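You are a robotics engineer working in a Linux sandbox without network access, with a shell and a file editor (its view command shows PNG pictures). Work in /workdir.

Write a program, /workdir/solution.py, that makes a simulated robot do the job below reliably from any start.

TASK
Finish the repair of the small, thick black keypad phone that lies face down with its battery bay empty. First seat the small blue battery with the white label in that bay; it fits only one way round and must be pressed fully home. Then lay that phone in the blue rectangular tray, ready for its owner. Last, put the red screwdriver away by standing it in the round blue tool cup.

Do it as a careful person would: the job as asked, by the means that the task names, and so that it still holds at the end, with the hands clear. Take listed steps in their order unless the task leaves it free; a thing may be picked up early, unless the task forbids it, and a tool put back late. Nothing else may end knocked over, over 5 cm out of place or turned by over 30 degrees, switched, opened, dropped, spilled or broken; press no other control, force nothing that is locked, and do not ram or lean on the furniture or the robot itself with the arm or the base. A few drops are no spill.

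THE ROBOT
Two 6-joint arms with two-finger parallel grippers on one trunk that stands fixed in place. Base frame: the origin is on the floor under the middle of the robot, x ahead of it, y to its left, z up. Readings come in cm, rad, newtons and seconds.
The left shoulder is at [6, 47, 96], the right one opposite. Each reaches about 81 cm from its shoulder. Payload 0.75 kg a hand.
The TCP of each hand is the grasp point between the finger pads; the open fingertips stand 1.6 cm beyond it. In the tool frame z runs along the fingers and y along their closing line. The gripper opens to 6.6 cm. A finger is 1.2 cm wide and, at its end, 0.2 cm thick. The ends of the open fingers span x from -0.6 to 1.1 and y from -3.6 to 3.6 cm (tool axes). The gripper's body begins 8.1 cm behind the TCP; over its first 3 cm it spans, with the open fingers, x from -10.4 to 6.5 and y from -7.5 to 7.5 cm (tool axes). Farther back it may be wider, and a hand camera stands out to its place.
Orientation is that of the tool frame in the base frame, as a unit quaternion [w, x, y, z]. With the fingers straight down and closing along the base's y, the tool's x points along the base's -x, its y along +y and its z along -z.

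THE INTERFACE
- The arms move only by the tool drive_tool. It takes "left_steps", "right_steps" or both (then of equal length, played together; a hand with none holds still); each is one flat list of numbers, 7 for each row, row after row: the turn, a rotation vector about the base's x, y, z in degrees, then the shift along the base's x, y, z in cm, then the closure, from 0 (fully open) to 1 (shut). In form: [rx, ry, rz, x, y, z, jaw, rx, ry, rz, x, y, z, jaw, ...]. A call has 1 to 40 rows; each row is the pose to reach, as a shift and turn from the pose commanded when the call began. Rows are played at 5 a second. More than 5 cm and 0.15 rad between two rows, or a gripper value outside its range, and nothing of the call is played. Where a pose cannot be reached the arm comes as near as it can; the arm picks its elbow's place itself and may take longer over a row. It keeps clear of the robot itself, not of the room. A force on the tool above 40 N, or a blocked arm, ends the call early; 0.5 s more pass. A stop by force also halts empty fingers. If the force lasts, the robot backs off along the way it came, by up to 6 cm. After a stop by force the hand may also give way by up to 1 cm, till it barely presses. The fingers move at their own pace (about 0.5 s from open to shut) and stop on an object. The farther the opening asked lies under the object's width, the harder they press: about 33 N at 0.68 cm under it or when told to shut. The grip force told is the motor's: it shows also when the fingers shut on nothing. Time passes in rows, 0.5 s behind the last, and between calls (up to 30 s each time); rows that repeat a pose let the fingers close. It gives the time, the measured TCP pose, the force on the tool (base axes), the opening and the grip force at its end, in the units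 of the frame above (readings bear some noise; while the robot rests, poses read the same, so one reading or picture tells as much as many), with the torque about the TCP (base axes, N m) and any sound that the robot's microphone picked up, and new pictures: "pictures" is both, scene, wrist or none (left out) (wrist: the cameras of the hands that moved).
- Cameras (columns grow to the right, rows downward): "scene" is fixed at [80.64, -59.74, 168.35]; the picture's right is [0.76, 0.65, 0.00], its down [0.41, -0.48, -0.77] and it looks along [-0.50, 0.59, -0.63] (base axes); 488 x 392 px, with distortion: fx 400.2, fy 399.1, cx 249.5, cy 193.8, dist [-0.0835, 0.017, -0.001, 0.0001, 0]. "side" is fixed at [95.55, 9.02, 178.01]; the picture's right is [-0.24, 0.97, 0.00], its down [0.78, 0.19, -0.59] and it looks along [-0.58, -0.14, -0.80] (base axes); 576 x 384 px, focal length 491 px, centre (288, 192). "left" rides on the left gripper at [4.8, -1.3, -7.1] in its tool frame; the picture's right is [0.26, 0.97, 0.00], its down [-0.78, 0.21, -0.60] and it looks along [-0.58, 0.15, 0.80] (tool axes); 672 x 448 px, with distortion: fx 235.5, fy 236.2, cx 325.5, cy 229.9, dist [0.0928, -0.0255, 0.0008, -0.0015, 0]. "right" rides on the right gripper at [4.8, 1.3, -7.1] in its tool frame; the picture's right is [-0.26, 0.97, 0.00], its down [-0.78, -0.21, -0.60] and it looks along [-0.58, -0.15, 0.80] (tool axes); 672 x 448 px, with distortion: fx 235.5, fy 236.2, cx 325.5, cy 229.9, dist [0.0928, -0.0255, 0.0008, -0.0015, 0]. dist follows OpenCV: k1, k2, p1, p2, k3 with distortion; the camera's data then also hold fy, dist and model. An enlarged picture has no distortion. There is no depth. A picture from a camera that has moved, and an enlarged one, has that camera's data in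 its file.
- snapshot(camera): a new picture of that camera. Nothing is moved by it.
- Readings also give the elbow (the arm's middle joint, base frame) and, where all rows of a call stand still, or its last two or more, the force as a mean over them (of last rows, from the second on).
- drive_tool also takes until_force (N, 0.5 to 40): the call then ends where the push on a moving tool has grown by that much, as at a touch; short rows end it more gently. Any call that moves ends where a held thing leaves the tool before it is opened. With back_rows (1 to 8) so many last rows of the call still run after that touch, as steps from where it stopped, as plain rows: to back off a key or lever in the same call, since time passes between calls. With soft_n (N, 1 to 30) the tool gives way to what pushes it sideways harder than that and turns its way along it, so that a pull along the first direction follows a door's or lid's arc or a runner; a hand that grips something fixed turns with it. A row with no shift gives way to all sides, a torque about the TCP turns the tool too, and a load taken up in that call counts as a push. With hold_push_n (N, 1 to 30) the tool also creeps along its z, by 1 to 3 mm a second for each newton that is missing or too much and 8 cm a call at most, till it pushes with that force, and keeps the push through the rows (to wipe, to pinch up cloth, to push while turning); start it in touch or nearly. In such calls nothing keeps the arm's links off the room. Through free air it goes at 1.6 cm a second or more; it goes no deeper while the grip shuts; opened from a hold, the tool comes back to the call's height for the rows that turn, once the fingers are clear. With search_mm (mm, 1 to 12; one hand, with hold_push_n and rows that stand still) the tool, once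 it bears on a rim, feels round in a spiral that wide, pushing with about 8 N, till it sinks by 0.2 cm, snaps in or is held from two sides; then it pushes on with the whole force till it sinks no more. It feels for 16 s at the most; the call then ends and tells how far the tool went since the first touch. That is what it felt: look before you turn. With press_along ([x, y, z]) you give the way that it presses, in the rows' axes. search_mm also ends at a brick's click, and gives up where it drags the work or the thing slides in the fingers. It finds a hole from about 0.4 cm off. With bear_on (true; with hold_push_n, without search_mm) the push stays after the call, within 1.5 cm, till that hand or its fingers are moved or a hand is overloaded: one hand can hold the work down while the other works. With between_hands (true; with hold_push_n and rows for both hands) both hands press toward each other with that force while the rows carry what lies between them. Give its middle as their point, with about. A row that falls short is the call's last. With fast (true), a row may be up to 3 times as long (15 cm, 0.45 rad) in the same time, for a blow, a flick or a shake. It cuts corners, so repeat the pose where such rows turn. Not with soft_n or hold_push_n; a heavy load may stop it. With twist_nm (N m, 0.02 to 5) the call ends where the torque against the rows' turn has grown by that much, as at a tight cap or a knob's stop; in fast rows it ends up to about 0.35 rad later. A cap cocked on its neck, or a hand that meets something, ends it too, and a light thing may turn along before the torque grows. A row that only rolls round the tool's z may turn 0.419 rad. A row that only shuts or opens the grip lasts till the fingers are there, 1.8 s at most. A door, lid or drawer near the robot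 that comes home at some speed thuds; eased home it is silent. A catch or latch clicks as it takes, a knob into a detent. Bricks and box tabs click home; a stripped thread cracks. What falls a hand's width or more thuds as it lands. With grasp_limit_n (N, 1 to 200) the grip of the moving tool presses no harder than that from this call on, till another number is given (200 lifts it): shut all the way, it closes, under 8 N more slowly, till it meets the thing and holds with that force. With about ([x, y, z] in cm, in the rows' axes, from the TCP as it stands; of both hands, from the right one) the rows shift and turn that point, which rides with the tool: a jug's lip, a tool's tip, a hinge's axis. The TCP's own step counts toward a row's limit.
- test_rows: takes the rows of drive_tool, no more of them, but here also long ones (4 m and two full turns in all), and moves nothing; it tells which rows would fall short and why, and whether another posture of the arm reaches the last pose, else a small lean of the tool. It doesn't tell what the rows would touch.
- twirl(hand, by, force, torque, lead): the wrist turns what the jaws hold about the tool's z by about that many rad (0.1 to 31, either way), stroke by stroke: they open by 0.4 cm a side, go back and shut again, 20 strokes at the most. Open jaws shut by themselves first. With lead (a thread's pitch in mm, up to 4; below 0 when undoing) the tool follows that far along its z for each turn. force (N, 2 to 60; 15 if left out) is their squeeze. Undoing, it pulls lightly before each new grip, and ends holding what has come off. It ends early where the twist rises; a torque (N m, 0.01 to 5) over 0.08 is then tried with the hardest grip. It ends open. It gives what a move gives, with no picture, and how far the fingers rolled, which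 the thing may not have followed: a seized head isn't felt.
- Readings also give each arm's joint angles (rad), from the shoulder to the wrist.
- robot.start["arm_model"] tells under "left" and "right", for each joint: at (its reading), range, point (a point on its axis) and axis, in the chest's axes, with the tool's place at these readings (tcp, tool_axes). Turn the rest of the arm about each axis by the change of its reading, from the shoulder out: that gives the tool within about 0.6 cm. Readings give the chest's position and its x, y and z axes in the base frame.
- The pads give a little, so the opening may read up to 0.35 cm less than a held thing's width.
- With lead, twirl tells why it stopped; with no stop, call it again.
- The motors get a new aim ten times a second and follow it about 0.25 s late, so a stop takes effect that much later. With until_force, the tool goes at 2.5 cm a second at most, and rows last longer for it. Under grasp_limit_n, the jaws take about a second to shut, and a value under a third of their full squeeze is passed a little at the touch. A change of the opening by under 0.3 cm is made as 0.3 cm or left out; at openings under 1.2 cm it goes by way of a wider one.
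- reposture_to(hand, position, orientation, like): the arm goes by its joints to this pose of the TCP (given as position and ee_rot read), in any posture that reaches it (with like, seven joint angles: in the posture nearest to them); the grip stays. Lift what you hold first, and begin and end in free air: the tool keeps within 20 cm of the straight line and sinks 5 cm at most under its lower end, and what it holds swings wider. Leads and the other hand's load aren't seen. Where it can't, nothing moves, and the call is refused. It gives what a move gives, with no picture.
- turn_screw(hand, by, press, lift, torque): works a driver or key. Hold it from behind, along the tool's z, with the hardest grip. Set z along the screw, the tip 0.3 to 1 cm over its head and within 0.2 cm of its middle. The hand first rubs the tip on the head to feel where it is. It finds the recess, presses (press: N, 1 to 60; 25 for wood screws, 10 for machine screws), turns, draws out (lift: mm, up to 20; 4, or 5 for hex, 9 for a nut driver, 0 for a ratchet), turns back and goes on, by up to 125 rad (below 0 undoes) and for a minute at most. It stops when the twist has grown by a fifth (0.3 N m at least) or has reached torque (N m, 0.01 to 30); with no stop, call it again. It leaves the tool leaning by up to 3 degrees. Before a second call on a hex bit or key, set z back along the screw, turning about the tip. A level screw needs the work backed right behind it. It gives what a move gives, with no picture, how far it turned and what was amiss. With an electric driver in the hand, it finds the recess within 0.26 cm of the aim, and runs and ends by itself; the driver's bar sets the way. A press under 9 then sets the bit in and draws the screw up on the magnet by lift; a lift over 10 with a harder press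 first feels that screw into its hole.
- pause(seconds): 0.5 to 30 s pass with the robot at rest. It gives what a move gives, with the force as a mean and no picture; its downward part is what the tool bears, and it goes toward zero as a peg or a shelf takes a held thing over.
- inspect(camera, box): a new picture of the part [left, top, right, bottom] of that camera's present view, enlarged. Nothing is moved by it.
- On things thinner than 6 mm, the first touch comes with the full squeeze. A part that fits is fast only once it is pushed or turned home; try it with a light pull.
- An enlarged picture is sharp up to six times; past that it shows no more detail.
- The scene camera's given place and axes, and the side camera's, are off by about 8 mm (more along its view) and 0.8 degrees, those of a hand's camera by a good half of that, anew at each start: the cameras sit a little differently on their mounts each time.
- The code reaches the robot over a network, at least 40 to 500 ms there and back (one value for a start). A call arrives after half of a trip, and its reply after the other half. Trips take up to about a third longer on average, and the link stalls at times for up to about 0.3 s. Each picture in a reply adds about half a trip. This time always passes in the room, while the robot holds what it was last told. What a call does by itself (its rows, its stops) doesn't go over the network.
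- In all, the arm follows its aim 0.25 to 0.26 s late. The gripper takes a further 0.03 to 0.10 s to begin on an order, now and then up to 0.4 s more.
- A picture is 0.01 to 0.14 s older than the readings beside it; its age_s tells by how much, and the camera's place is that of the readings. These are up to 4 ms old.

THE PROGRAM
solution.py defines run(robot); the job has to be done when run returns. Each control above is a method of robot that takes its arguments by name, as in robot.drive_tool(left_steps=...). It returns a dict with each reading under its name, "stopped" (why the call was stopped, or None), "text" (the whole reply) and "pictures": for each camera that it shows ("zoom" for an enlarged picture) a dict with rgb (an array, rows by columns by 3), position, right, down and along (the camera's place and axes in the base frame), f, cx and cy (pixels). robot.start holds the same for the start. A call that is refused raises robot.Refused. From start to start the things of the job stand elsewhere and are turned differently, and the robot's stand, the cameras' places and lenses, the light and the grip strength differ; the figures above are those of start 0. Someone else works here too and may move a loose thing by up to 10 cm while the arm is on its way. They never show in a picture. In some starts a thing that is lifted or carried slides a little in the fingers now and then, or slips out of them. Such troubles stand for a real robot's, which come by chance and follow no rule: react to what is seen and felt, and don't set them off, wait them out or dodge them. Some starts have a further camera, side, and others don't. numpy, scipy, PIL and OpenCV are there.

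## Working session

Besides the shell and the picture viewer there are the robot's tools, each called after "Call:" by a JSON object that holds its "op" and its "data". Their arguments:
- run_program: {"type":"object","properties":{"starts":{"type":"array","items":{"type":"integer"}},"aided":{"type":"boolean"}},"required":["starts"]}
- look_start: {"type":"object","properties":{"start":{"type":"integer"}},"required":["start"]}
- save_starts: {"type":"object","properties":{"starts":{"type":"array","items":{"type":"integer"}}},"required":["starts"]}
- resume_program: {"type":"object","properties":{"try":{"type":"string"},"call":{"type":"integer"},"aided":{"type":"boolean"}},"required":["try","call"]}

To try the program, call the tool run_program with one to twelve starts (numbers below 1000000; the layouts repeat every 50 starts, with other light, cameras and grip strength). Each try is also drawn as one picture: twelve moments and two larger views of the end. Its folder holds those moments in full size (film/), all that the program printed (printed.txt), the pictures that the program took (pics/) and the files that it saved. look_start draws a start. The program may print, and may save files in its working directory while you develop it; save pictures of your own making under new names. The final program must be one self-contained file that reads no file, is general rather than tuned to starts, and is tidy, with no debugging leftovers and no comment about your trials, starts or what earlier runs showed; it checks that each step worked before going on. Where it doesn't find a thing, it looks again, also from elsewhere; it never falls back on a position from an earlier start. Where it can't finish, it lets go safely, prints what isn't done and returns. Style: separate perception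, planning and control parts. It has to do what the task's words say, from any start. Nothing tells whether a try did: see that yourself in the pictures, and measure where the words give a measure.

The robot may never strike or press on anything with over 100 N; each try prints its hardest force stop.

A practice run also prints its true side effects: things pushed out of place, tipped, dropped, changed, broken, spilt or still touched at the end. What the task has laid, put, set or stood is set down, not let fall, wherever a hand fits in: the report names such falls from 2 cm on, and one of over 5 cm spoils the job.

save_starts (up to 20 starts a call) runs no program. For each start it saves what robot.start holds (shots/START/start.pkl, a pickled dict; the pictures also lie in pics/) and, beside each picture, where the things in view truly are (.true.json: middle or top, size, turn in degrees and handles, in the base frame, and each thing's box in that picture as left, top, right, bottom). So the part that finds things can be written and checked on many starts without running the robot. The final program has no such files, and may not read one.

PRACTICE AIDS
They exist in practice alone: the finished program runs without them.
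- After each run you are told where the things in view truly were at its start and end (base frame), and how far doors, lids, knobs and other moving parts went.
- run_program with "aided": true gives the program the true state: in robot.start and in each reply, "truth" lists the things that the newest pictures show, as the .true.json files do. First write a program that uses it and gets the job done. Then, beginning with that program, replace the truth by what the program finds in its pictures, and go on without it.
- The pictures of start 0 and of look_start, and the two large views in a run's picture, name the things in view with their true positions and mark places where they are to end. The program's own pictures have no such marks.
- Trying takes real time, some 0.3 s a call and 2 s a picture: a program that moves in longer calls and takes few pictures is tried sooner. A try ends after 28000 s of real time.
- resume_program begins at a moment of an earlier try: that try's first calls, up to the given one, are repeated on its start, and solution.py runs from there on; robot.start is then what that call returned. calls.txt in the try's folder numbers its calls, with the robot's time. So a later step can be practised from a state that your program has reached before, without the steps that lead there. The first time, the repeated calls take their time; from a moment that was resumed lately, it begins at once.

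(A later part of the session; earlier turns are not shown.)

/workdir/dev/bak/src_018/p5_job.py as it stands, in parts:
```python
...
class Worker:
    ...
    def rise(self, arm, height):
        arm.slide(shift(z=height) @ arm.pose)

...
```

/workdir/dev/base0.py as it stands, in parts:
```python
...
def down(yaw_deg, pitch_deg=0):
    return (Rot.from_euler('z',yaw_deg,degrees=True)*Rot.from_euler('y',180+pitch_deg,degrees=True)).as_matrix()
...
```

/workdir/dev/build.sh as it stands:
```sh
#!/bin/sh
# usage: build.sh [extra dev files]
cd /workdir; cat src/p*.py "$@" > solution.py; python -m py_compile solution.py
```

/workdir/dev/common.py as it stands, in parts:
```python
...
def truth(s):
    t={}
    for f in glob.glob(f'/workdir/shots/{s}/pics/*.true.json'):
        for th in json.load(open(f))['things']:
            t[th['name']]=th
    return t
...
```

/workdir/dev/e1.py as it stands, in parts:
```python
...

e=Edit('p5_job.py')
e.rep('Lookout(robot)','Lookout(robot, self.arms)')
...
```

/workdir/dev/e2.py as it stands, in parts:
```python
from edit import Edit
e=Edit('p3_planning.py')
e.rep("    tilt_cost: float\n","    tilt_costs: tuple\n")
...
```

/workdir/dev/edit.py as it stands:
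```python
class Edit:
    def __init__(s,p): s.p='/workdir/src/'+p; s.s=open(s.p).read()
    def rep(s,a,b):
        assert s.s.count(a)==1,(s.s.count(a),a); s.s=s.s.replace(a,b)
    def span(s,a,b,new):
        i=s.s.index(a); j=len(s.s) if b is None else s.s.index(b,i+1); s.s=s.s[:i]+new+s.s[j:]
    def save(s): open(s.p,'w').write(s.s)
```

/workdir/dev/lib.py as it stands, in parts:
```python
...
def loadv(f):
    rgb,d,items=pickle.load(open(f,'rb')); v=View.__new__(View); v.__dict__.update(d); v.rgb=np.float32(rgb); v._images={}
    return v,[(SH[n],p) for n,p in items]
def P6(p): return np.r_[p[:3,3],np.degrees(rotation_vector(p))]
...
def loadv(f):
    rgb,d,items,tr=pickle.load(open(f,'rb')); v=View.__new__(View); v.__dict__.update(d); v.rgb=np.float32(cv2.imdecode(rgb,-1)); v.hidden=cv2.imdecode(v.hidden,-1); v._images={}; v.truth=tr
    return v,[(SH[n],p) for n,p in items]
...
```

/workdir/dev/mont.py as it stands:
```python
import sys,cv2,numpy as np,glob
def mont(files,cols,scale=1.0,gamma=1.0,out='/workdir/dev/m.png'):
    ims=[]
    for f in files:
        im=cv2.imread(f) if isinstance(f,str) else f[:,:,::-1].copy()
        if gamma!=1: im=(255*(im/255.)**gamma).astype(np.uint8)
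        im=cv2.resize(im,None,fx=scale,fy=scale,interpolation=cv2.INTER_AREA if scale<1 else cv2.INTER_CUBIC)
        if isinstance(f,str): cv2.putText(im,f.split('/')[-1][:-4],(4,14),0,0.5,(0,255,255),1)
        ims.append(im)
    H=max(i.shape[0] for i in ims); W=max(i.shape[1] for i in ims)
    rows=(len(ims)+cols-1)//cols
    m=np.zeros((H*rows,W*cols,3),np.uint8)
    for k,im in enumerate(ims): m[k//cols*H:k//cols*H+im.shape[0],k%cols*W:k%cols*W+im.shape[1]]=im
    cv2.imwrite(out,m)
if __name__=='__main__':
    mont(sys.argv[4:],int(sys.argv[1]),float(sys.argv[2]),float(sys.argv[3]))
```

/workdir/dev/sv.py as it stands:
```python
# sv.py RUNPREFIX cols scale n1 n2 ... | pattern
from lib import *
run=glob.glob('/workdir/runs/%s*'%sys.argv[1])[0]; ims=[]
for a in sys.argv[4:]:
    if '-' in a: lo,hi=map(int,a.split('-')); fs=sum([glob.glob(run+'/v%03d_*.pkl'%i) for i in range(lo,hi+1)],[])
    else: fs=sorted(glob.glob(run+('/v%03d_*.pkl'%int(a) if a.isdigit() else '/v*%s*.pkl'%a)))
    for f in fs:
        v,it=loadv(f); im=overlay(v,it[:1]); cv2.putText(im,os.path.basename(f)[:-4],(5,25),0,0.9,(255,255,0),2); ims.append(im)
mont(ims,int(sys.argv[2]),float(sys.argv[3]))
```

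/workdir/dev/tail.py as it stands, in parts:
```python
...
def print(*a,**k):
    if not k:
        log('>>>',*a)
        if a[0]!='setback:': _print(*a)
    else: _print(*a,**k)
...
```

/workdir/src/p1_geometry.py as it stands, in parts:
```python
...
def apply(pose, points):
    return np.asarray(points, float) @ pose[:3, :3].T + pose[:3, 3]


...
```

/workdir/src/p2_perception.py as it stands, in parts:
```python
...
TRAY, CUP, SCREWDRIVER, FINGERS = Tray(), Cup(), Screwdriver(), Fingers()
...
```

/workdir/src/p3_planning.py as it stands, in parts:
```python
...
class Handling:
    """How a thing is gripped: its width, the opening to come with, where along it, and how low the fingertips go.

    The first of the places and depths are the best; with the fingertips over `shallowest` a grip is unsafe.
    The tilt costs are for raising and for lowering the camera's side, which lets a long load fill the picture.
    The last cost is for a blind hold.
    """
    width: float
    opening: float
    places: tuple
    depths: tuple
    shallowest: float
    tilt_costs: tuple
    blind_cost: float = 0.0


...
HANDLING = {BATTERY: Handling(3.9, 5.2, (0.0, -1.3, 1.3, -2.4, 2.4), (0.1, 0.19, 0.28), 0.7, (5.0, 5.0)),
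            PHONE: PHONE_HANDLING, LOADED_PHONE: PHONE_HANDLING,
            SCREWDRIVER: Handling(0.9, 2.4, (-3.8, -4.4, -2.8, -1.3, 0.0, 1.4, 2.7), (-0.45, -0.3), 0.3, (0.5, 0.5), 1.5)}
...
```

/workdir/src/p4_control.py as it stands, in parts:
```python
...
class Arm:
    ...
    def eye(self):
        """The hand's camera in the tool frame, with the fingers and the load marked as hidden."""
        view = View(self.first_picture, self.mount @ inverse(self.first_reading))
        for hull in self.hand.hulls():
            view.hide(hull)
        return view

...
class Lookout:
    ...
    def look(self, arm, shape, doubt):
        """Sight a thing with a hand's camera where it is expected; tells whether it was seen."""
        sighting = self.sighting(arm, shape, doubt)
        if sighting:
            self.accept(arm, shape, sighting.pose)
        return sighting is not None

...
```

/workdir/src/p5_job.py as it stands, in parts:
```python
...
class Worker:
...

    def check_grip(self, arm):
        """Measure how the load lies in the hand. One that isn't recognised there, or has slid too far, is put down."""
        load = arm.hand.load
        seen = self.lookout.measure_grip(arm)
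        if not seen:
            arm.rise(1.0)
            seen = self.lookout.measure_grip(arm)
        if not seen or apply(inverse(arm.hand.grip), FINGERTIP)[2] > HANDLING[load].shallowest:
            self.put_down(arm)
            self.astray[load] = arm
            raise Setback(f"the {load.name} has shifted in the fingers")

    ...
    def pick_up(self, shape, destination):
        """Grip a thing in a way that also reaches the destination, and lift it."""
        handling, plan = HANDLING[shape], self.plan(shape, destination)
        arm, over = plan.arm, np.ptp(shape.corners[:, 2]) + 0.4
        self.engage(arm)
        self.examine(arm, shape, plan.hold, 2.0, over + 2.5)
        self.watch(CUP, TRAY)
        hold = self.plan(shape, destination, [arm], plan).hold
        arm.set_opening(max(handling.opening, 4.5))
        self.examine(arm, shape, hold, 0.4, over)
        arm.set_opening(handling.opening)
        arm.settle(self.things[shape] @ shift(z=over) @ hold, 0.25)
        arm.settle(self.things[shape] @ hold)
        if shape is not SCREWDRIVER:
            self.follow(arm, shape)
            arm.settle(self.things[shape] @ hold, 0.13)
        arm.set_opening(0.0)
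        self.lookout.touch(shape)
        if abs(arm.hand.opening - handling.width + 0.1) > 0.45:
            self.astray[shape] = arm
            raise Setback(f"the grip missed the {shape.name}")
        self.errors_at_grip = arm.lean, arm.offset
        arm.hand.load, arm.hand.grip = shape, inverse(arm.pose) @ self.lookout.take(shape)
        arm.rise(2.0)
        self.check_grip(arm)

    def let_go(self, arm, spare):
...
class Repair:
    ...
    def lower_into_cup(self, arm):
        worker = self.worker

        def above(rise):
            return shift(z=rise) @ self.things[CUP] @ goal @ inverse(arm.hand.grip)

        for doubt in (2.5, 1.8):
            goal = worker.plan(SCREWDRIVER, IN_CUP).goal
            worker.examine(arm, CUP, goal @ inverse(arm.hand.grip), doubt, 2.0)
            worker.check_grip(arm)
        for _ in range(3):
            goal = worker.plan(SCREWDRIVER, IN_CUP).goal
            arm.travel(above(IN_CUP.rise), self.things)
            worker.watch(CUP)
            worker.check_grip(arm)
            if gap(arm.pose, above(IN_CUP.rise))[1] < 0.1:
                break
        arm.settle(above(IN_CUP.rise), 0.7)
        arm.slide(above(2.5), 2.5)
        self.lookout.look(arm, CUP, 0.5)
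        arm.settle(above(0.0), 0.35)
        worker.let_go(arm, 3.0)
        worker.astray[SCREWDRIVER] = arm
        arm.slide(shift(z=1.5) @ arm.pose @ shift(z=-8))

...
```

```bash
cd /workdir/dev; cat > t_cup.py <<'E'
from lib import *
for run in sorted(glob.glob('/workdir/runs/%s_*'%sys.argv[1])):
    fs=sorted(glob.glob(run+'/v*.pkl')); 
    red=[i for i,f in enumerate(fs) if '_red' in f]
    if not red: continue
    helds=[i for i,f in enumerate(fs) if '_held' in f and i<red[-1]]
    i=helds[-1]; v,it=loadv(fs[i]); T=v.truth
    cups=[loadv(f) for f in fs[:i] if '_Cup' in f and 'FAIL' not in f]; cups=[c for c in cups if c[0].eye[2]<150]
    if not cups: continue
    cup=cups[-1][1][0][1]; s=it[0][1]
    if 'red screwdriver' not in T: continue
    ts=np.array(T['red screwdriver']['centre']); tc=np.array(T['blue tool cup']['centre'])
    mid=apply(s,[0,-0.6,0])
    last=[os.path.basename(f)[5:-4] for f in fs[i+1:i+2]]
    v2,it2=loadv(fs[i+1]); t2=np.array(v2.truth['red screwdriver']['centre'])
    print(os.path.basename(run),'believed',(mid-cup[:3,3]),'true',ts-tc+[0,0,4.25],'err %.1f'%np.linalg.norm((mid-cup[:3,3]-(ts-tc))[:2]),last,'then',t2-tc+[0,0,4.25])
E
python3 t_cup.py '0[12][089]'
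```

```text
018_start14 believed [ 0.15 -0.15 15.49] true [-0.1  -0.8  15.45] err 0.7 ['Cup_FAIL'] then [-0.2  -0.6   8.95]
018_start17 believed [ 0.4  -0.03 15.39] true [-0.6   0.3  15.35] err 1.1 ['Cup'] then [-0.7   0.4   8.95]
018_start21 believed [ 0.36 -0.11 16.06] true [-0.8   0.4  15.95] err 1.3 ['Cup'] then [-1.3   0.7   8.55]
018_start22 believed [ 0.17  1.87 15.52] true [-0.6   1.5  14.85] err 0.9 ['Cup'] then [-1.    1.8   8.95]
018_start27 believed [ 0.6   0.24 15.51] true [ 0.4   0.2  15.35] err 0.2 ['Cup'] then [0.   0.3  8.95]
018_start31 believed [ 0.29  0.01 16.36] true [ 0.4  -0.3  15.75] err 0.3 ['Cup'] then [-0.1  -0.2   9.15]
018_start33 believed [-0.11  0.07 16.15] true [-1.6  -0.7  15.45] err 1.7 ['Cup_FAIL'] then [-1.7  -0.9   9.65]
018_start36 believed [-0.77  0.42 17.97] true [ 0.5  -0.1  16.05] err 1.4 ['Cup_FAIL'] then [ 0.1  -0.1   9.25]
018_start40 believed [ 0.23  0.01 14.73] true [-0.9  -0.3  14.75] err 1.2 ['Cup'] then [-1.3  -0.2   8.75]
018_start47 believed [ 0.44  0.07 15.92] true [ 0.3   0.   15.45] err 0.2 ['Cup'] then [0.1  0.1  8.45]
018_start49 believed [ 0.   -0.01 15.51] true [-0.4   1.1  15.65] err 1.2 ['Cup_FAIL'] then [-0.6   0.8   9.35]
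018_start9 believed [ 0.37 -0.06 15.52] true [ 0.7  -0.5  15.75] err 0.5 ['Cup'] then [-0.1  -0.6   8.95]
019_start18 believed [ 0.33 -0.37 15.62] true [ 0.4  -0.2  14.95] err 0.2 ['Cup'] then [0.   0.1  8.95]
019_start19 believed [ 0.07 -0.15 15.47] true [ 0.    1.   14.35] err 1.1 ['Cup_FAIL'] then [0.   1.   8.25]
019_start20 believed [ 0.37  0.14 15.64] true [-1.7   1.   15.95] err 2.2 ['Cup_FAIL'] then [-2.7   1.2  10.85]
019_start23 believed [ 0.18 -0.31 15.23] true [-1.   -0.3  14.45] err 1.2 ['Cup'] then [-0.9  -0.3   8.65]
019_start24 believed [ 1.25  0.01 15.98] true [ 2.3  -0.8  15.15] err 1.3 ['Cup'] then [ 1.6  -0.5   9.25]
019_start25 believed [ 0.15 -0.02 16.47] true [ 0.3   0.7  15.95] err 0.7 ['Cup'] then [0.1  0.7  8.55]
019_start26 believed [-0.02 -0.78 15.79] true [ 0.4  -0.8  15.65] err 0.4 ['Cup'] then [-0.2  -0.6   9.35]
019_start28 believed [ 0.39 -0.15 16.2 ] true [-0.2   0.3  15.75] err 0.7 ['Cup'] then [-0.6   0.8   8.45]
019_start29 believed [ 0.39  0.15 15.85] true [ 0.5   0.1  14.35] err 0.1 ['Cup_FAIL'] then [ 0.1  -0.1   8.65]
019_start30 believed [ 0.6  -0.16 15.6 ] true [-0.7  -0.2  15.15] err 1.3 ['Cup_FAIL'] then [-0.9   0.1   9.15]
019_start32 believed [ 0.58 -0.04 15.49] true [ 0.7   0.2  14.95] err 0.3 ['Cup'] then [0.3  0.3  8.95]
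019_start34 believed [-0.99  0.79 17.71] true [ 0.1  -0.3  15.15] err 1.5 ['Cup'] then [-0.2  -0.3   8.85]
020_start18 believed [ 0.24 -0.07 15.91] true [ 0.5   0.   15.15] err 0.3 ['Cup_FAIL'] then [ 0.2  -0.3   8.85]
020_start20 believed [ 0.93 -0.27 15.53] true [-0.5   0.3  15.05] err 1.5 ['Cup_FAIL'] then [-1.    1.1   9.85]
020_start35 believed [-0.05 -0.23 15.75] true [ 0.2   0.2  14.85] err 0.5 ['Cup_FAIL'] then [0.1  0.   8.55]
020_start37 believed [ 0.23 -0.18 15.97] true [ 0.    0.3  15.65] err 0.5 ['Cup_FAIL'] then [-0.6   0.6   8.75]
020_start38 believed [ 0.38 -0.37 15.08] true [ 1.1  -0.8  14.85] err 0.8 ['Cup_FAIL'] then [ 0.7  -0.7   9.05]
020_start39 believed [-0.02  0.2  15.19] true [-0.3   1.2  15.45] err 1.0 ['Cup_FAIL'] then [-0.8   1.    8.55]
020_start41 believed [ 0.1  -0.39 15.66] true [-0.2  -0.4  14.75] err 0.3 ['Cup_FAIL'] then [-0.4  -0.3   8.85]
020_start42 believed [ 0.78  0.65 16.25] true [ 0.5   0.2  15.05] err 0.5 ['Cup_FAIL'] then [ 0.5  -0.3   9.65]
020_start43 believed [ 0.01 -0.07 15.47] true [-1.    0.7  14.95] err 1.3 ['Cup_FAIL'] then [-0.6   0.8   9.15]
020_start44 believed [ 0.53 -0.05 15.12] true [ 0.9  -0.2  14.55] err 0.4 ['Cup_FAIL'] then [0.6  0.3  9.15]
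020_start45 believed [ 2.87 -2.64 16.42] true [ 0.   -1.1  15.35] err 3.3 ['Cup_FAIL'] then [-0.6  -1.    8.55]
020_start46 believed [ 0.22 -0.33 15.74] true [ 0.   -1.   14.45] err 0.7 ['Cup_FAIL'] then [-0.2  -1.    8.75]
```

```bash
cd /workdir/dev; grep -n "Screwd" ../runs/020_start42/log.txt | head -5; python3 sv.py 020_start42 3 0.7 42-44; python3 - <<'E'
from lib import *
for n in (4,5,42,43):
    for f in glob.glob('/workdir/runs/020_start42/v%03d_*'%n):
        v,it=loadv(f); print(f[-20:],v.eye,P6(it[0][1]),v.truth['red screwdriver']['centre'],v.truth['red screwdriver']['yaw'])
E
```

```text
11: 11   10.8 v005_Screwd doubt 2.0 sup 0.92 seen 1.00 delta [ 0.26 -0.02  0.22 -1.    0.23  0.2 ] TRUE err (-0.7 -0.7 -1.5) foot 89.9
178:123  195.9 v042_Screwd_FAIL doubt 2.0
179:125  195.9 v043_Screwd doubt 2.0 sup 0.79 seen 0.67 delta [ 0.15  0.1   0.14 -0.88  0.09  0.69] TRUE err (-0.6 -0.7 -2.8) foot 89.9
180:126  195.9 v044_Screwd doubt 2.0 sup 0.79 seen 0.66 delta [   0.05   -4.27   -0.01    0.23   -1.35 -179.05] TRUE err (-0.6 -0.7 -2.5) foot 89.9
187:131  219.4 v045_Screwd doubt 2.2233020721494325 sup 0.87 seen 1.00 delta [ 1.22  0.5  -0.15 -2.19 -0.06  1.33] TRUE err (0.0 0.5 -1.5) foot 89.9
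start42/v004_Cup.pkl [ 97.12 -14.24 162.44] [54.55 -0.08 89.42  0.47  0.47  3.49] [45.2, 2.3, 90.5] 32.0
rt42/v005_Screwd.pkl [ 79.    60.14 162.51] [44.5   1.59 90.51  1.01  0.47 30.49] [45.2, 2.3, 90.5] 32.0
v042_Screwd_FAIL.pkl [39.22  5.14 99.24] [44.49  1.58 90.5   0.    0.   30.49] [45.0, -7.3, 90.5] 42.0
rt42/v043_Screwd.pkl [ 79.    60.14 162.51] [44.42 -7.95 90.49  1.03  0.37 39.21] [45.0, -7.3, 90.5] 42.0
```

View /workdir/dev/m.png

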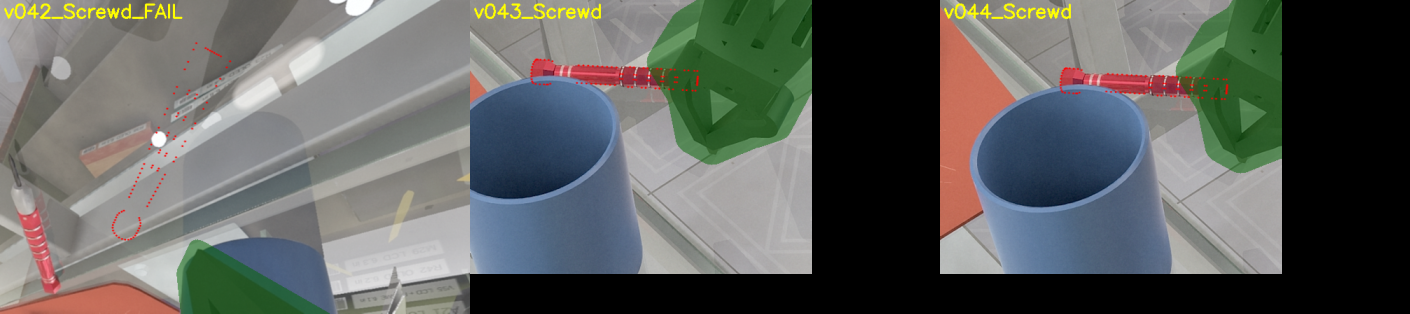

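```bash
cd /workdir; for r in runs/02*; do echo -n "$(basename $r):$(ls $r/pics | grep -c side) "; done; echo; cd dev; cat > e.py <<'E'
from edit import Edit
e=Edit('p5_job.py')
e.rep('''    def check_grip(self, arm):
        """Measure how the load lies in the hand. One that isn't recognised there, or has slid too far, is put down."""''','''    def check_grip(self, arm, shallowest=np.inf):
        """Measure how the load lies in the hand. One that isn't recognised there, or is held too high up, is put down."""''')
e.rep("FINGERTIP)[2] > HANDLING[load].shallowest:","FINGERTIP)[2] > shallowest:")
e.rep('''        arm.rise(2.0)
        self.check_grip(arm)
''','''        arm.rise(2.0)
        self.check_grip(arm, handling.shallowest)
''')
e.rep('''        self.lookout.look(arm, CUP, 0.5)
''','')
e.save()
e=Edit('p3_planning.py')
e.rep("with the fingertips over `shallowest` a grip is unsafe.","with the fingertips over `shallowest` a thing is not carried off.")
e.save()
E
python3 e.py; ./build.sh dev/tail.py; ls ../runs/020_start20; ls ../runs/020_start20/pics | head; for s in $(seq 0 49); do [ -n "$(ls ../shots/$s/pics | grep side)" ] || echo -n "$s "; done
```

```text
020_start18:4 020_start20:4 020_start35:4 020_start37:4 020_start38:4 020_start39:4 020_start41:4 020_start42:4 020_start43:4 020_start44:4 020_start45:4 020_start46:4 
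calls.txt
film
film.png
log.txt
pics
printed.txt
solution.py
v001_Batter.pkl
v002_Phone.pkl
v003_Tray.pkl
v004_Cup.pkl
v005_Screwd.pkl
v006_Batter.pkl
v007_Cup.pkl
v008_Tray.pkl
v009_Batter.pkl
v010_Batter.pkl
v011_held.pkl
v012_Phone.pkl
v013_held.pkl
v014_Phone.pkl
v015_held.pkl
v016_Phone.pkl
v017_held.pkl
v018_Phone.pkl
v019_PhoneB.pkl
v020_Batter.pkl
v021_PhoneB.pkl
v022_Batter.pkl
v023_Loaded.pkl
v024_Cup.pkl
v025_Tray.pkl
v026_Loaded.pkl
v027_Loaded.pkl
v028_held.pkl
v029_Tray.pkl
v030_held.pkl
v031_Tray.pkl
v032_held.pkl
v033_Tray.pkl
v034_Loaded.pkl
v035_Screwd.pkl
v036_Cup.pkl
v037_Tray.pkl
v038_Screwd.pkl
v039_held.pkl
v040_Cup.pkl
v041_held.pkl
v042_Cup.pkl
v043_held.pkl
v044_Cup.pkl
v045_held.pkl
v046_Cup_FAIL.pkl
v047_Cup.pkl
v048_red.pkl
000_left.json
000_left.png
000_right.json
000_right.png
000_scene.json
000_scene.png
000_side.json
000_side.png
003_zoom.json
003_zoom.png
```

```bash
cd /workdir/dev; cat > noside.py <<'E'
_run2=run
def run(robot):
    robot.start['pictures'].pop('side',None)
    _run2(robot)
E
./build.sh dev/tail.py dev/noside.py; cp -r ../src bak/src_021
```

```text
(no output)
```

Call:
{"op": "run_program", "data": {"starts": [148,100,101,102,104,112,115,122,131,133,135,138], "aided": true}}

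```text
start 148: the program ran to its end; ended at 351 s after 224 calls; force stops 0; side effects: none; picture: runs/021_start148/film.png
truly, at the start (base frame, cm): keypad phone middle [35.2, -10.5, 90.7], turned 89.0 degrees; blue parts tray middle [35.7, 27.0, 91.7], turned 158.0 degrees; red screwdriver middle [48.2, 6.1, 90.5], turned -172.0 degrees; blue tool cup middle [59.0, 7.6, 94.3], turned 2.0 degrees; blue battery middle [44.0, -18.0, 90.3], turned -90.0 degrees; swivel cap middle [47.4, 11.8, 90.6], turned to -0.0 degrees (shut 0.0, open 360.0); phone battery middle [59.2, -7.1, 90.7], turned -36.0 degrees; opened phone middle [59.9, -6.1, 90.8], turned -36.0 degrees; red work mat top [61.3, -17.3, 90.3], turned -90.0 degrees; silver middle frame middle [54.6, 31.2, 90.3], turned -2.0 degrees
truly, at the end (base frame, cm): keypad phone middle [35.7, 27.0, 91.1], turned -22.0 degrees; blue parts tray middle [35.7, 27.0, 91.7], turned 158.0 degrees; red screwdriver middle [60.7, 6.8, 95.7], turned 91.0 degrees; blue tool cup middle [59.0, 7.6, 94.3], turned 2.0 degrees; blue battery middle [35.1, 25.6, 91.5], turned -22.0 degrees; silver middle frame middle [54.6, 31.2, 90.3], turned -2.0 degrees; old screen middle [61.1, -36.5, 90.1], turned -91.0 degrees; white glue tube middle [62.0, -36.1, 91.4], turned -78.0 degrees; plum 6.5 inch screen guard middle [60.0, -26.4, 90.0], turned -77.0 degrees
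truly, parts that move: swivel cap turns from 0 (shut) to 360 (open) degrees: -0 at the start, -0 to -0 on the way, -0 at the end; swivel cap turns from 0 (shut) to 360 (open) degrees: -0 at the start, -0 to -0 on the way, -0 at the end; swivel cap turns from 0 (shut) to 360 (open) degrees: 0 at the start, 0 to 0 on the way, 0 at the end; power button slides from 0 (shut) to 1 (open) mm: -0 at the start, -0 to -0 on the way, -0 at the end; left board screw turns from 0 (shut) to 1080 (open) degrees: 0 at the start, 0 to 0 on the way, 0 at the end; right board screw turns from 0 (shut) to 1080 (open) degrees: 0 at the start, 0 to 0 on the way, 0 at the end; SIM tray slides from 0 (shut) to 22 (open) mm: 0 at the start, 0 to 0 on the way, 0 at the end; tweezers leg turns from 0 (shut) to 3 (open) degrees: 3 at the start, 3 to 3 on the way, 3 at the end
Done: the battery is home, the phone lies in the tray and the screwdriver stands in the cup.

start 100: the program ran to its end; ended at 258 s after 149 calls; force stops 0; side effects: none; picture: runs/021_start100/film.png
truly, at the start (base frame, cm): keypad phone middle [35.6, -0.6, 90.7], turned -27.0 degrees; blue parts tray middle [42.2, 27.0, 91.7], turned -168.0 degrees; red screwdriver middle [50.7, 13.3, 90.5], turned -97.0 degrees; blue tool cup middle [63.6, 13.1, 94.3], turned 93.0 degrees; swivel cap middle [44.9, 14.0, 90.6], turned to -0.0 degrees (shut 0.0, open 360.0); silver middle frame middle [54.6, 36.2, 90.3], turned -2.0 degrees; torch box lid middle [67.6, -41.6, 95.3], turned to -0.0 degrees (shut 0.0, open 105.0); old screen middle [61.1, -31.5, 90.1], turned -91.0 degrees; white glue tube middle [62.0, -31.1, 91.4], turned -78.0 degrees; blue battery middle [44.0, -13.0, 90.3],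 turned -90.0 degrees; head torch middle [67.5, -41.8, 92.3], turned -84.0 degrees; phone battery middle [59.2, -2.1, 90.7], turned -36.0 degrees; opened phone middle [59.9, -1.1, 90.8], turned -36.0 degrees
truly, at the end (base frame, cm): keypad phone middle [42.2, 26.9, 91.1], turned 12.0 degrees; blue parts tray middle [42.2, 27.0, 91.7], turned -168.0 degrees; red screwdriver middle [64.5, 11.3, 95.7], turned 39.0 degrees; blue tool cup middle [63.6, 13.1, 94.3], turned 93.0 degrees; blue battery middle [42.5, 25.4, 91.5], turned 12.0 degrees; silver middle frame middle [54.6, 36.2, 90.3], turned -2.0 degrees; old screen middle [61.1, -31.5, 90.1], turned -91.0 degrees; white glue tube middle [62.0, -31.1, 91.4], turned -78.0 degrees
truly, parts that move: swivel cap turns from 0 (shut) to 360 (open) degrees: -0 at the start, -0 to -0 on the way, -0 at the end; torch box lid turns from 0 (shut) to 105 (open) degrees: -0 at the start, -0 to -0 on the way, -0 at the end; power button slides from 0 (shut) to 1 (open) mm: -0 at the start, -0 to -0 on the way, -0 at the end; right board screw turns from 0 (shut) to 1080 (open) degrees: 0 at the start, 0 to 0 on the way, 0 at the end; SIM tray slides from 0 (shut) to 22 (open) mm: 0 at the start, 0 to 0 on the way, 0 at the end; left board screw turns from 0 (shut) to 1080 (open) degrees: 0 at the start, 0 to 0 on the way, 0 at the end; swivel cap turns from 0 (shut) to 360 (open) degrees: -0 at the start, -0 to -0 on the way, -0 at the end; swivel cap turns from 0 (shut) to 360 (open) degrees: 0 at the start, 0 to 0 on the way, 0 at the end
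Done: the battery is home, the phone lies in the tray and the screwdriver stands in the cup.

start 101: the program ran to its end; ended at 284 s after 178 calls; force stops 0; side effects: none; picture: runs/021_start101/film.png
truly, at the start (base frame, cm): keypad phone middle [42.2, -19.6, 90.7], turned 91.0 degrees; blue parts tray middle [42.1, 5.9, 91.7], turned -30.0 degrees; red screwdriver middle [43.9, -9.8, 90.5], turned 73.0 degrees; blue tool cup middle [66.1, -7.5, 94.3], turned -90.0 degrees; swivel cap middle [49.4, -11.5, 90.6], turned to -0.0 degrees (shut 0.0, open 360.0); blue battery middle [49.0, -33.0, 90.3], turned -90.0 degrees; phone battery middle [64.2, -22.1, 90.7], turned -36.0 degrees
truly, at the end (base frame, cm): keypad phone middle [42.1, 5.9, 91.1], turned -31.0 degrees; blue parts tray middle [42.1, 5.9, 91.7], turned -30.0 degrees; red screwdriver middle [65.9, -7.6, 94.9], turned -66.0 degrees; blue tool cup middle [66.0, -7.5, 94.3], turned -90.0 degrees
truly, parts that move: swivel cap turns from 0 (shut) to 360 (open) degrees: -0 at the start, -0 to -0 on the way, -0 at the end; power button slides from 0 (shut) to 1 (open) mm: -0 at the start, -0 to -0 on the way, -0 at the end; swivel cap turns from 0 (shut) to 360 (open) degrees: -0 at the start, -0 to -0 on the way, -0 at the end; swivel cap turns from 0 (shut) to 360 (open) degrees: 0 at the start, 0 to 0 on the way, 0 at the end; tweezers leg turns from 0 (shut) to 3 (open) degrees: 3 at the start, 3 to 3 on the way, 3 at the end; swivel cap turns from 0 (shut) to 360 (open) degrees: 0.5 at the start, 0.5 to 0.5 on the way, 0.5 at the end; swivel cap turns from 0 (shut) to 360 (open) degrees: 0.4 at the start, 0.4 to 0.4 on the way, 0.4 at the end; swivel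 cap turns from 0 (shut) to 360 (open) degrees: 0.4 at the start, 0.4 to 0.4 on the way, 0.4 at the end
Done: the battery is home, the phone lies in the tray and the screwdriver stands in the cup.

start 102: the program ran to its end; ended at 303 s after 184 calls; force stops 0; side effects: none; picture: runs/021_start102/film.png
truly, at the start (base frame, cm): keypad phone middle [36.6, -8.8, 90.7], turned -88.0 degrees; blue parts tray middle [33.0, 19.2, 91.7], turned -167.0 degrees; red screwdriver middle [40.7, 4.7, 90.5], turned 36.0 degrees; blue tool cup middle [54.2, 10.3, 94.3], turned 50.0 degrees; blue battery middle [44.0, -23.0, 90.3], turned -90.0 degrees; swivel cap middle [44.1, 0.1, 90.6], turned to -0.0 degrees (shut 0.0, open 360.0); silver middle frame middle [54.6, 26.2, 90.3], turned -2.0 degrees; phone battery middle [59.2, -12.1, 90.7], turned -36.0 degrees; opened phone middle [59.9, -11.1, 90.8], turned -36.0 degrees; red work mat top [61.3, -22.3, 90.3], turned -90.0 degrees
truly, at the end (base frame, cm): keypad phone middle [33.0, 19.2, 91.1], turned 13.0 degrees; blue parts tray middle [33.0, 19.2, 91.7], turned -167.0 degrees; red screwdriver middle [54.3, 10.3, 94.9], turned 31.0 degrees; blue tool cup middle [54.2, 10.3, 94.3], turned 51.0 degrees; blue battery middle [33.4, 17.7, 91.5], turned 13.0 degrees; silver middle frame middle [54.6, 26.2, 90.3], turned -2.0 degrees; old screen middle [61.0, -41.5, 90.1], turned -91.0 degrees; plum 6.5 inch screen guard middle [60.0, -31.4, 90.0], turned -77.0 degrees; white glue tube middle [62.0, -41.2, 91.4], turned -78.0 degrees
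truly, parts that move: swivel cap turns from 0 (shut) to 360 (open) degrees: -0 at the start, -0 to -0 on the way, -0 at the end; power button slides from 0 (shut) to 1 (open) mm: -0 at the start, -0 to -0 on the way, -0 at the end; swivel cap turns from 0 (shut) to 360 (open) degrees: -0 at the start, -0 to -0 on the way, -0 at the end; swivel cap turns from 0 (shut) to 360 (open) degrees: 0 at the start, 0 to 0 on the way, 0 at the end; tweezers leg turns from 0 (shut) to 3 (open) degrees: 3 at the start, 3 to 3 on the way, 3 at the end; left board screw turns from 0 (shut) to 1080 (open) degrees: 0 at the start, 0 to 0 on the way, 0 at the end; swivel cap turns from 0 (shut) to 360 (open) degrees: -16.6 at the start, -16.6 to -16.6 on the way, -16.6 at the end; swivel cap turns from 0 (shut) to 360 (open) degrees: -16.6 at the start, -16.6 to -16.6 on the way, -16.6 at the end
Done: the battery is home, the phone lies in the tray and the screwdriver stands in the cup.

start 104: the program ran to its end; ended at 332 s after 228 calls; force stops 0; side effects: none; picture: runs/021_start104/film.png
truly, at the start (base frame, cm): keypad phone middle [30.7, -8.0, 90.7], turned -39.0 degrees; blue parts tray middle [32.2, 16.8, 91.7], turned 83.0 degrees; red screwdriver middle [49.1, 7.2, 90.5], turned 122.0 degrees; blue tool cup middle [61.1, 7.5, 94.3], turned -90.0 degrees; swivel cap middle [54.0, 10.3, 90.6], turned to -0.0 degrees (shut 0.0, open 360.0); blue battery middle [44.0, -18.0, 90.3], turned -90.0 degrees; old screen middle [61.1, -36.5, 90.1], turned -91.0 degrees; white glue tube middle [62.0, -36.1, 91.4], turned -78.0 degrees; torch box lid middle [67.6, -46.6, 95.3], turned to -0.0 degrees (shut 0.0, open 105.0); silver middle frame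 middle [54.6, 31.2, 90.3], turned -2.0 degrees; head torch middle [67.5, -46.8, 92.3], turned -84.0 degrees; plum 6.5 inch screen guard middle [60.0, -26.4, 90.0], turned -77.0 degrees; clear torch box middle [67.6, -46.7, 92.3], turned -84.0 degrees
truly, at the end (base frame, cm): keypad phone middle [32.3, 16.6, 91.1], turned -97.0 degrees; blue parts tray middle [32.2, 16.7, 91.7], turned 83.0 degrees; red screwdriver middle [61.0, 7.2, 94.9], turned 69.0 degrees; blue tool cup middle [61.2, 7.5, 94.3], turned -90.0 degrees; blue battery middle [30.7, 16.8, 91.5], turned -96.0 degrees; silver middle frame middle [54.6, 31.2, 90.3], turned -2.0 degrees; old screen middle [61.1, -36.5, 90.1], turned -91.0 degrees; white glue tube middle [62.0, -36.1, 91.4], turned -78.0 degrees; plum 6.5 inch screen guard middle [60.0, -26.4, 90.0], turned -77.0 degrees
truly, parts that move: swivel cap turns from 0 (shut) to 360 (open) degrees: -0 at the start, -0 to -0 on the way, -0 at the end; torch box lid turns from 0 (shut) to 105 (open) degrees: -0 at the start, -0 to -0 on the way, -0 at the end; power button slides from 0 (shut) to 1 (open) mm: -0 at the start, -0 to -0 on the way, -0 at the end; swivel cap turns from 0 (shut) to 360 (open) degrees: -0 at the start, -0 to -0 on the way, -0 at the end; left board screw turns from 0 (shut) to 1080 (open) degrees: 0 at the start, 0 to 0 on the way, 0 at the end; swivel cap turns from 0 (shut) to 360 (open) degrees: 0 at the start, 0 to 0 on the way, 0 at the end; right board screw turns from 0 (shut) to 1080 (open) degrees: 0 at the start, 0 to 0 on the way, 0 at the end; SIM tray slides from 0 (shut) to 22 (open) mm: 0 at the start, 0 to 0 on the way, 0 at the end
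Done: the battery is home, the phone lies in the tray and the screwdriver stands in the cup.

start 112: the program ran to its end; ended at 327 s after 201 calls; force stops 0; side effects: none; picture: runs/021_start112/film.png
truly, at the start (base frame, cm): keypad phone middle [39.2, -17.9, 90.7], turned -9.0 degrees; blue parts tray middle [44.4, 23.2, 91.7], turned 74.0 degrees; red screwdriver middle [45.9, -0.7, 90.5], turned 98.0 degrees; blue tool cup middle [58.3, 5.2, 94.3], turned 142.0 degrees; blue battery middle [49.0, -23.0, 90.3], turned -90.0 degrees; swivel cap middle [51.7, 0.1, 90.6], turned to -0.0 degrees (shut 0.0, open 360.0)
truly, at the end (base frame, cm): keypad phone middle [44.6, 23.2, 91.1], turned -106.0 degrees; blue parts tray middle [44.4, 23.2, 91.7], turned 74.0 degrees; red screwdriver middle [58.5, 5.5, 94.9], turned 103.0 degrees; blue tool cup middle [58.3, 5.2, 94.3], turned 142.0 degrees; blue battery middle [43.1, 23.7, 91.5], turned -106.0 degrees; silver middle frame middle [59.6, 26.2, 90.3], turned -2.0 degrees
truly, parts that move: swivel cap turns from 0 (shut) to 360 (open) degrees: -0 at the start, -0 to -0 on the way, -0 at the end; power button slides from 0 (shut) to 1 (open) mm: -0 at the start, -0 to -0 on the way, -0 at the end; swivel cap turns from 0 (shut) to 360 (open) degrees: -0 at the start, -0 to -0 on the way, -0 at the end; swivel cap turns from 0 (shut) to 360 (open) degrees: 0 at the start, 0 to 0 on the way, 0 at the end; left board screw turns from 0 (shut) to 1080 (open) degrees: 0 at the start, 0 to 0 on the way, 0 at the end; tweezers leg turns from 0 (shut) to 3 (open) degrees: 3 at the start, 3 to 3 on the way, 3 at the end; swivel cap turns from 0 (shut) to 360 (open) degrees: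 -0 at the start, -0 to 1.2 on the way, 1.2 at the end; swivel cap turns from 0 (shut) to 360 (open) degrees: 1.2 at the start, 1.2 to 1.2 on the way, 1.2 at the end
Done: the battery is home, the phone lies in the tray and the screwdriver stands in the cup.

start 115: the program ran to its end; ended at 488 s after 289 calls; force stops 0; side effects: none; picture: runs/021_start115/film.png
truly, at the start (base frame, cm): keypad phone middle [30.8, -2.7, 90.7], turned -160.0 degrees; blue parts tray middle [39.9, 25.7, 91.7], turned -51.0 degrees; red screwdriver middle [44.5, 7.0, 90.5], turned 113.0 degrees; blue tool cup middle [61.1, 7.5, 94.3], turned -90.0 degrees; swivel cap middle [49.8, 9.3, 90.6], turned to -0.0 degrees (shut 0.0, open 360.0); blue battery middle [44.0, -18.0, 90.3], turned -90.0 degrees; old screen middle [61.1, -36.5, 90.1], turned -91.0 degrees; white glue tube middle [62.0, -36.1, 91.4], turned -78.0 degrees; torch box lid middle [67.6, -46.6, 95.3], turned to -0.0 degrees (shut 0.0, open 105.0); silver middle frame middle [54.6, 31.2, 90.3], turned -2.0 degrees; head torch middle [67.5, -46.8, 92.3], turned -84.0 degrees; plum 6.5 inch screen guard middle [60.0, -26.4, 90.0], turned -77.0 degrees; clear torch box middle [67.6, -46.7, 92.3], turned -84.0 degrees
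truly, at the end (base frame, cm): keypad phone middle [39.9, 25.7, 91.1], turned -51.0 degrees; blue parts tray middle [39.9, 25.7, 91.7], turned -51.0 degrees; red screwdriver middle [61.2, 7.7, 94.9], turned 29.0 degrees; blue tool cup middle [61.1, 7.5, 94.3], turned -90.0 degrees; blue battery middle [38.6, 24.8, 91.5], turned -52.0 degrees; silver middle frame middle [54.6, 31.2, 90.3], turned -2.0 degrees; old screen middle [61.1, -36.5, 90.1], turned -91.0 degrees; white glue tube middle [62.0, -36.1, 91.4], turned -78.0 degrees; plum 6.5 inch screen guard middle [60.0, -26.4, 90.0], turned -77.0 degrees
truly, parts that move: swivel cap turns from 0 (shut) to 360 (open) degrees: -0 at the start, -0 to -0 on the way, -0 at the end; torch box lid turns from 0 (shut) to 105 (open) degrees: -0 at the start, -0 to -0 on the way, -0 at the end; power button slides from 0 (shut) to 1 (open) mm: -0 at the start, -0 to -0 on the way, -0 at the end; left board screw turns from 0 (shut) to 1080 (open) degrees: 0 at the start, 0 to 0 on the way, 0 at the end; right board screw turns from 0 (shut) to 1080 (open) degrees: 0 at the start, 0 to 0 on the way, 0 at the end; SIM tray slides from 0 (shut) to 22 (open) mm: 0 at the start, 0 to 0 on the way, 0 at the end; swivel cap turns from 0 (shut) to 360 (open) degrees: -0 at the start, -0.7 to -0 on the way, -0.7 at the end; swivel cap turns from 0 (shut) to 360 (open) degrees: 0 at the start, 0 to 0 on the way, 0 at the end
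Done: the battery is home, the phone lies in the tray and the screwdriver stands in the cup.

start 122: the program ran to its end; ended at 316 s after 202 calls; force stops 0; side effects: none; picture: runs/021_start122/film.png
truly, at the start (base frame, cm): keypad phone middle [45.1, -8.4, 90.7], turned 158.0 degrees; blue parts tray middle [37.1, 17.4, 91.7], turned -43.0 degrees; red screwdriver middle [46.2, 3.6, 90.5], turned 62.0 degrees; blue tool cup middle [64.2, 3.6, 94.3], turned 2.0 degrees; blue battery middle [49.0, -23.0, 90.3], turned -90.0 degrees; swivel cap middle [51.3, 0.9, 90.6], turned to -0.0 degrees (shut 0.0, open 360.0); phone battery middle [64.2, -12.1, 90.7], turned -36.0 degrees; opened phone middle [64.9, -11.1, 90.8], turned -36.0 degrees; silver middle frame middle [59.6, 26.2, 90.3], turned -2.0 degrees; red work mat top [66.3, -22.3, 90.3], turned -90.0 degrees
truly, at the end (base frame, cm): keypad phone middle [37.2, 17.4, 91.1], turned -43.0 degrees; blue parts tray middle [37.1, 17.4, 91.7], turned -43.0 degrees; red screwdriver middle [64.8, 1.3, 95.9], turned 67.0 degrees; blue tool cup middle [64.2, 3.6, 94.3], turned 2.0 degrees; blue battery middle [36.2, 16.3, 91.5], turned -41.0 degrees; silver middle frame middle [59.6, 26.2, 90.3], turned -2.0 degrees
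truly, parts that move: swivel cap turns from 0 (shut) to 360 (open) degrees: -0 at the start, -0 to 0.3 on the way, 0.3 at the end; swivel cap turns from 0 (shut) to 360 (open) degrees: -0 at the start, -0 to -0 on the way, -0 at the end; swivel cap turns from 0 (shut) to 360 (open) degrees: 0 at the start, 0 to 0 on the way, 0 at the end; tweezers leg turns from 0 (shut) to 3 (open) degrees: 3 at the start, 3 to 3 on the way, 3 at the end; power button slides from 0 (shut) to 1 (open) mm: -0 at the start, -0 to -0 on the way, -0 at the end; left board screw turns from 0 (shut) to 1080 (open) degrees: 0 at the start, 0 to 0 on the way, 0 at the end; swivel cap turns from 0 (shut) to 360 (open) degrees: 0 at the start, 0 to 0 on the way, 0 at the end; swivel cap turns from 0 (shut) to 360 (open) degrees: 0 at the start, 0 to 0 on the way, 0 at the end
Done: the battery is home, the phone lies in the tray and the screwdriver stands in the cup.

start 131: the program ran to its end; ended at 339 s after 201 calls; force stops 0; side effects: none; picture: runs/021_start131/film.png
truly, at the start (base frame, cm): keypad phone middle [35.6, -0.1, 90.7], turned 66.0 degrees; blue parts tray middle [42.1, 15.4, 91.7], turned 178.0 degrees; red screwdriver middle [54.2, 7.2, 90.5], turned -83.0 degrees; blue tool cup middle [66.1, 7.5, 94.3], turned -90.0 degrees; swivel cap middle [48.4, 6.4, 90.6], turned to -0.0 degrees (shut 0.0, open 360.0); blue battery middle [49.0, -18.0, 90.3], turned -90.0 degrees
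truly, at the end (base frame, cm): keypad phone middle [42.2, 15.4, 91.1], turned -1.0 degrees; blue parts tray middle [42.1, 15.4, 91.7], turned 178.0 degrees; red screwdriver middle [66.0, 7.3, 94.9], turned 38.0 degrees; blue tool cup middle [66.1, 7.5, 94.3], turned -90.0 degrees; blue battery middle [42.2, 13.8, 91.5], turned -1.0 degrees; silver middle frame middle [59.6, 31.2, 90.3], turned -2.0 degrees
truly, parts that move: swivel cap turns from 0 (shut) to 360 (open) degrees: -0 at the start, -0 to -0 on the way, -0 at the end; power button slides from 0 (shut) to 1 (open) mm: -0 at the start, -0 to -0 on the way, -0 at the end; left board screw turns from 0 (shut) to 1080 (open) degrees: 0 at the start, 0 to 0 on the way, 0 at the end; right board screw turns from 0 (shut) to 1080 (open) degrees: 0 at the start, 0 to 0 on the way, 0 at the end; swivel cap turns from 0 (shut) to 360 (open) degrees: -0 at the start, -0 to -0 on the way, -0 at the end; swivel cap turns from 0 (shut) to 360 (open) degrees: 0 at the start, 0 to 0 on the way, 0 at the end; tweezers leg turns from 0 (shut) to 3 (open) degrees: 3 at the start, 3 to 3 on the way, 3 at the end; swivel cap turns from 0 (shut) to 360 (open) degrees: 1.8 at the start, 1.8 to 1.8 on the way, 1.8 at the end
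Done: the battery is home, the phone lies in the tray and the screwdriver stands in the cup.

start 133: the program ran to its end; ended at 374 s after 202 calls; force stops 0; side effects: none; picture: runs/021_start133/film.png
truly, at the start (base frame, cm): keypad phone middle [34.9, -9.6, 90.7], turned -74.0 degrees; blue parts tray middle [32.4, 18.9, 91.7], turned -109.0 degrees; red screwdriver middle [38.8, -0.5, 90.5], turned 73.0 degrees; blue tool cup middle [54.1, 12.7, 94.3], turned -2.0 degrees; blue battery middle [44.0, -23.0, 90.3], turned -90.0 degrees; swivel cap middle [44.3, -2.2, 90.6], turned to -0.0 degrees (shut 0.0, open 360.0); silver middle frame middle [54.6, 26.2, 90.3], turned -2.0 degrees; phone battery middle [59.2, -12.1, 90.7], turned -36.0 degrees; opened phone middle [59.9, -11.1, 90.8], turned -36.0 degrees; red work mat top [61.3, -22.3, 90.3], turned -90.0 degrees
truly, at the end (base frame, cm): keypad phone middle [32.4, 18.9, 91.1], turned -109.0 degrees; blue parts tray middle [32.4, 18.9, 91.7], turned -109.0 degrees; red screwdriver middle [54.2, 12.6, 94.9], turned 46.0 degrees; blue tool cup middle [54.1, 12.6, 94.3], turned -2.0 degrees; blue battery middle [30.9, 19.4, 91.5], turned -109.0 degrees; silver middle frame middle [54.6, 26.2, 90.3], turned -2.0 degrees; old screen middle [61.1, -41.5, 90.1], turned -91.0 degrees; plum 6.5 inch screen guard middle [60.0, -31.4, 90.0], turned -77.0 degrees; white glue tube middle [62.0, -41.1, 91.4], turned -78.0 degrees
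truly, parts that move: swivel cap turns from 0 (shut) to 360 (open) degrees: -0 at the start, -0 to 0.6 on the way, 0.6 at the end; power button slides from 0 (shut) to 1 (open) mm: -0 at the start, -0 to -0 on the way, -0 at the end; swivel cap turns from 0 (shut) to 360 (open) degrees: -0 at the start, -1.4 to -0 on the way, -1.4 at the end; swivel cap turns from 0 (shut) to 360 (open) degrees: 0 at the start, 0 to 0 on the way, 0 at the end; tweezers leg turns from 0 (shut) to 3 (open) degrees: 3 at the start, 3 to 3 on the way, 3 at the end; left board screw turns from 0 (shut) to 1080 (open) degrees: 0 at the start, 0 to 0 on the way, 0 at the end; swivel cap turns from 0 (shut) to 360 (open) degrees: -0.7 at the start, -0.7 to -0.7 on the way, -0.7 at the end; swivel cap turns from 0 (shut) to 360 (open) degrees: 0 at the start, 0 to 0 on the way, 0 at the end
Done: the battery is home, the phone lies in the tray and the screwdriver stands in the cup.

start 135: the program ran to its end; ended at 422 s after 241 calls; force stops 0; side effects: none; picture: runs/021_start135/film.png
truly, at the start (base frame, cm): keypad phone middle [37.9, -14.3, 90.7], turned -113.0 degrees; blue parts tray middle [41.8, 16.9, 91.7], turned 175.0 degrees; red screwdriver middle [49.1, -0.5, 90.5], turned -58.0 degrees; blue tool cup middle [59.2, 11.3, 94.3], turned 150.0 degrees; swivel cap middle [44.1, -3.5, 90.6], turned to -0.0 degrees (shut 0.0, open 360.0); blue battery middle [49.0, -23.0, 90.3], turned -90.0 degrees; silver middle frame middle [59.6, 26.2, 90.3], turned -2.0 degrees
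truly, at the end (base frame, cm): keypad phone middle [41.7, 16.8, 91.1], turned -5.0 degrees; blue parts tray middle [41.8, 16.9, 91.7], turned 175.0 degrees; red screwdriver middle [59.2, 11.2, 94.9], turned 22.0 degrees; blue tool cup middle [59.2, 11.3, 94.3], turned 150.0 degrees; blue battery middle [41.6, 15.3, 91.5], turned -5.0 degrees; silver middle frame middle [59.6, 26.2, 90.3], turned -2.0 degrees
truly, parts that move: swivel cap turns from 0 (shut) to 360 (open) degrees: -0 at the start, -0 to -0 on the way, -0 at the end; power button slides from 0 (shut) to 1 (open) mm: -0 at the start, -0 to -0 on the way, -0 at the end; swivel cap turns from 0 (shut) to 360 (open) degrees: -0 at the start, -0 to -0 on the way, -0 at the end; swivel cap turns from 0 (shut) to 360 (open) degrees: 0 at the start, 0 to 0 on the way, 0 at the end; tweezers leg turns from 0 (shut) to 3 (open) degrees: 3 at the start, 3 to 3 on the way, 3 at the end; swivel cap turns from 0 (shut) to 360 (open) degrees: -0.1 at the start, -0.1 to -0.1 on the way, -0.1 at the end; swivel cap turns from 0 (shut) to 360 (open) degrees: -0.1 at the start, -0.1 to -0.1 on the way, -0.1 at the end; swivel cap turns from 0 (shut) to 360 (open) degrees: -0.1 at the start, -0.1 to -0.1 on the way, -0.1 at the end
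Done: the battery is home, the phone lies in the tray and the screwdriver stands in the cup.

start 138: the program ran to its end; ended at 323 s after 165 calls; force stops 0; side effects: none; picture: runs/021_start138/film.png
truly, at the start (base frame, cm): keypad phone middle [35.4, 0.5, 90.7], turned 165.0 degrees; blue parts tray middle [34.3, 22.9, 91.7], turned -137.0 degrees; red screwdriver middle [44.9, 7.6, 90.5], turned -4.0 degrees; blue tool cup middle [61.1, 12.5, 94.3], turned -90.0 degrees; swivel cap middle [44.6, 1.8, 90.6], turned to -0.0 degrees (shut 0.0, open 360.0); silver middle frame middle [54.6, 36.2, 90.3], turned -2.0 degrees; torch box lid middle [67.6, -41.6, 95.3], turned to -0.0 degrees (shut 0.0, open 105.0); old screen middle [61.1, -31.5, 90.1], turned -91.0 degrees; white glue tube middle [62.0, -31.1, 91.4], turned -78.0 degrees; head torch middle [67.5, -41.8, 92.3], turned -84.0 degrees; blue battery middle [44.0, -13.0, 90.3], turned -90.0 degrees
truly, at the end (base frame, cm): keypad phone middle [34.2, 22.8, 91.1], turned 43.0 degrees; blue parts tray middle [34.3, 22.9, 91.7], turned -137.0 degrees; red screwdriver middle [61.9, 10.7, 95.7], turned 16.0 degrees; blue tool cup middle [61.1, 12.5, 94.3], turned -90.0 degrees; blue battery middle [35.2, 21.7, 91.5], turned 43.0 degrees; silver middle frame middle [54.6, 36.2, 90.3], turned -2.0 degrees; old screen middle [61.1, -31.5, 90.1], turned -91.0 degrees; white glue tube middle [62.0, -31.1, 91.4], turned -78.0 degrees
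truly, parts that move: swivel cap turns from 0 (shut) to 360 (open) degrees: -0 at the start, -0 to -0 on the way, -0 at the end; torch box lid turns from 0 (shut) to 105 (open) degrees: -0 at the start, -0 to -0 on the way, -0 at the end; left board screw turns from 0 (shut) to 1080 (open) degrees: 0 at the start, 0 to 0 on the way, 0 at the end; right board screw turns from 0 (shut) to 1080 (open) degrees: 0 at the start, 0 to 0 on the way, 0 at the end; SIM tray slides from 0 (shut) to 22 (open) mm: 0 at the start, 0 to 0 on the way, 0 at the end; swivel cap turns from 0 (shut) to 360 (open) degrees: -0 at the start, -0 to -0 on the way, -0 at the end; swivel cap turns from 0 (shut) to 360 (open) degrees: 0 at the start, 0 to 0 on the way, 0 at the end; tweezers leg turns from 0 (shut) to 3 (open) degrees: 3 at the start, 3 to 3 on the way, 3 at the end
Done: the battery is home, the phone lies in the tray and the screwdriver stands in the cup.
```

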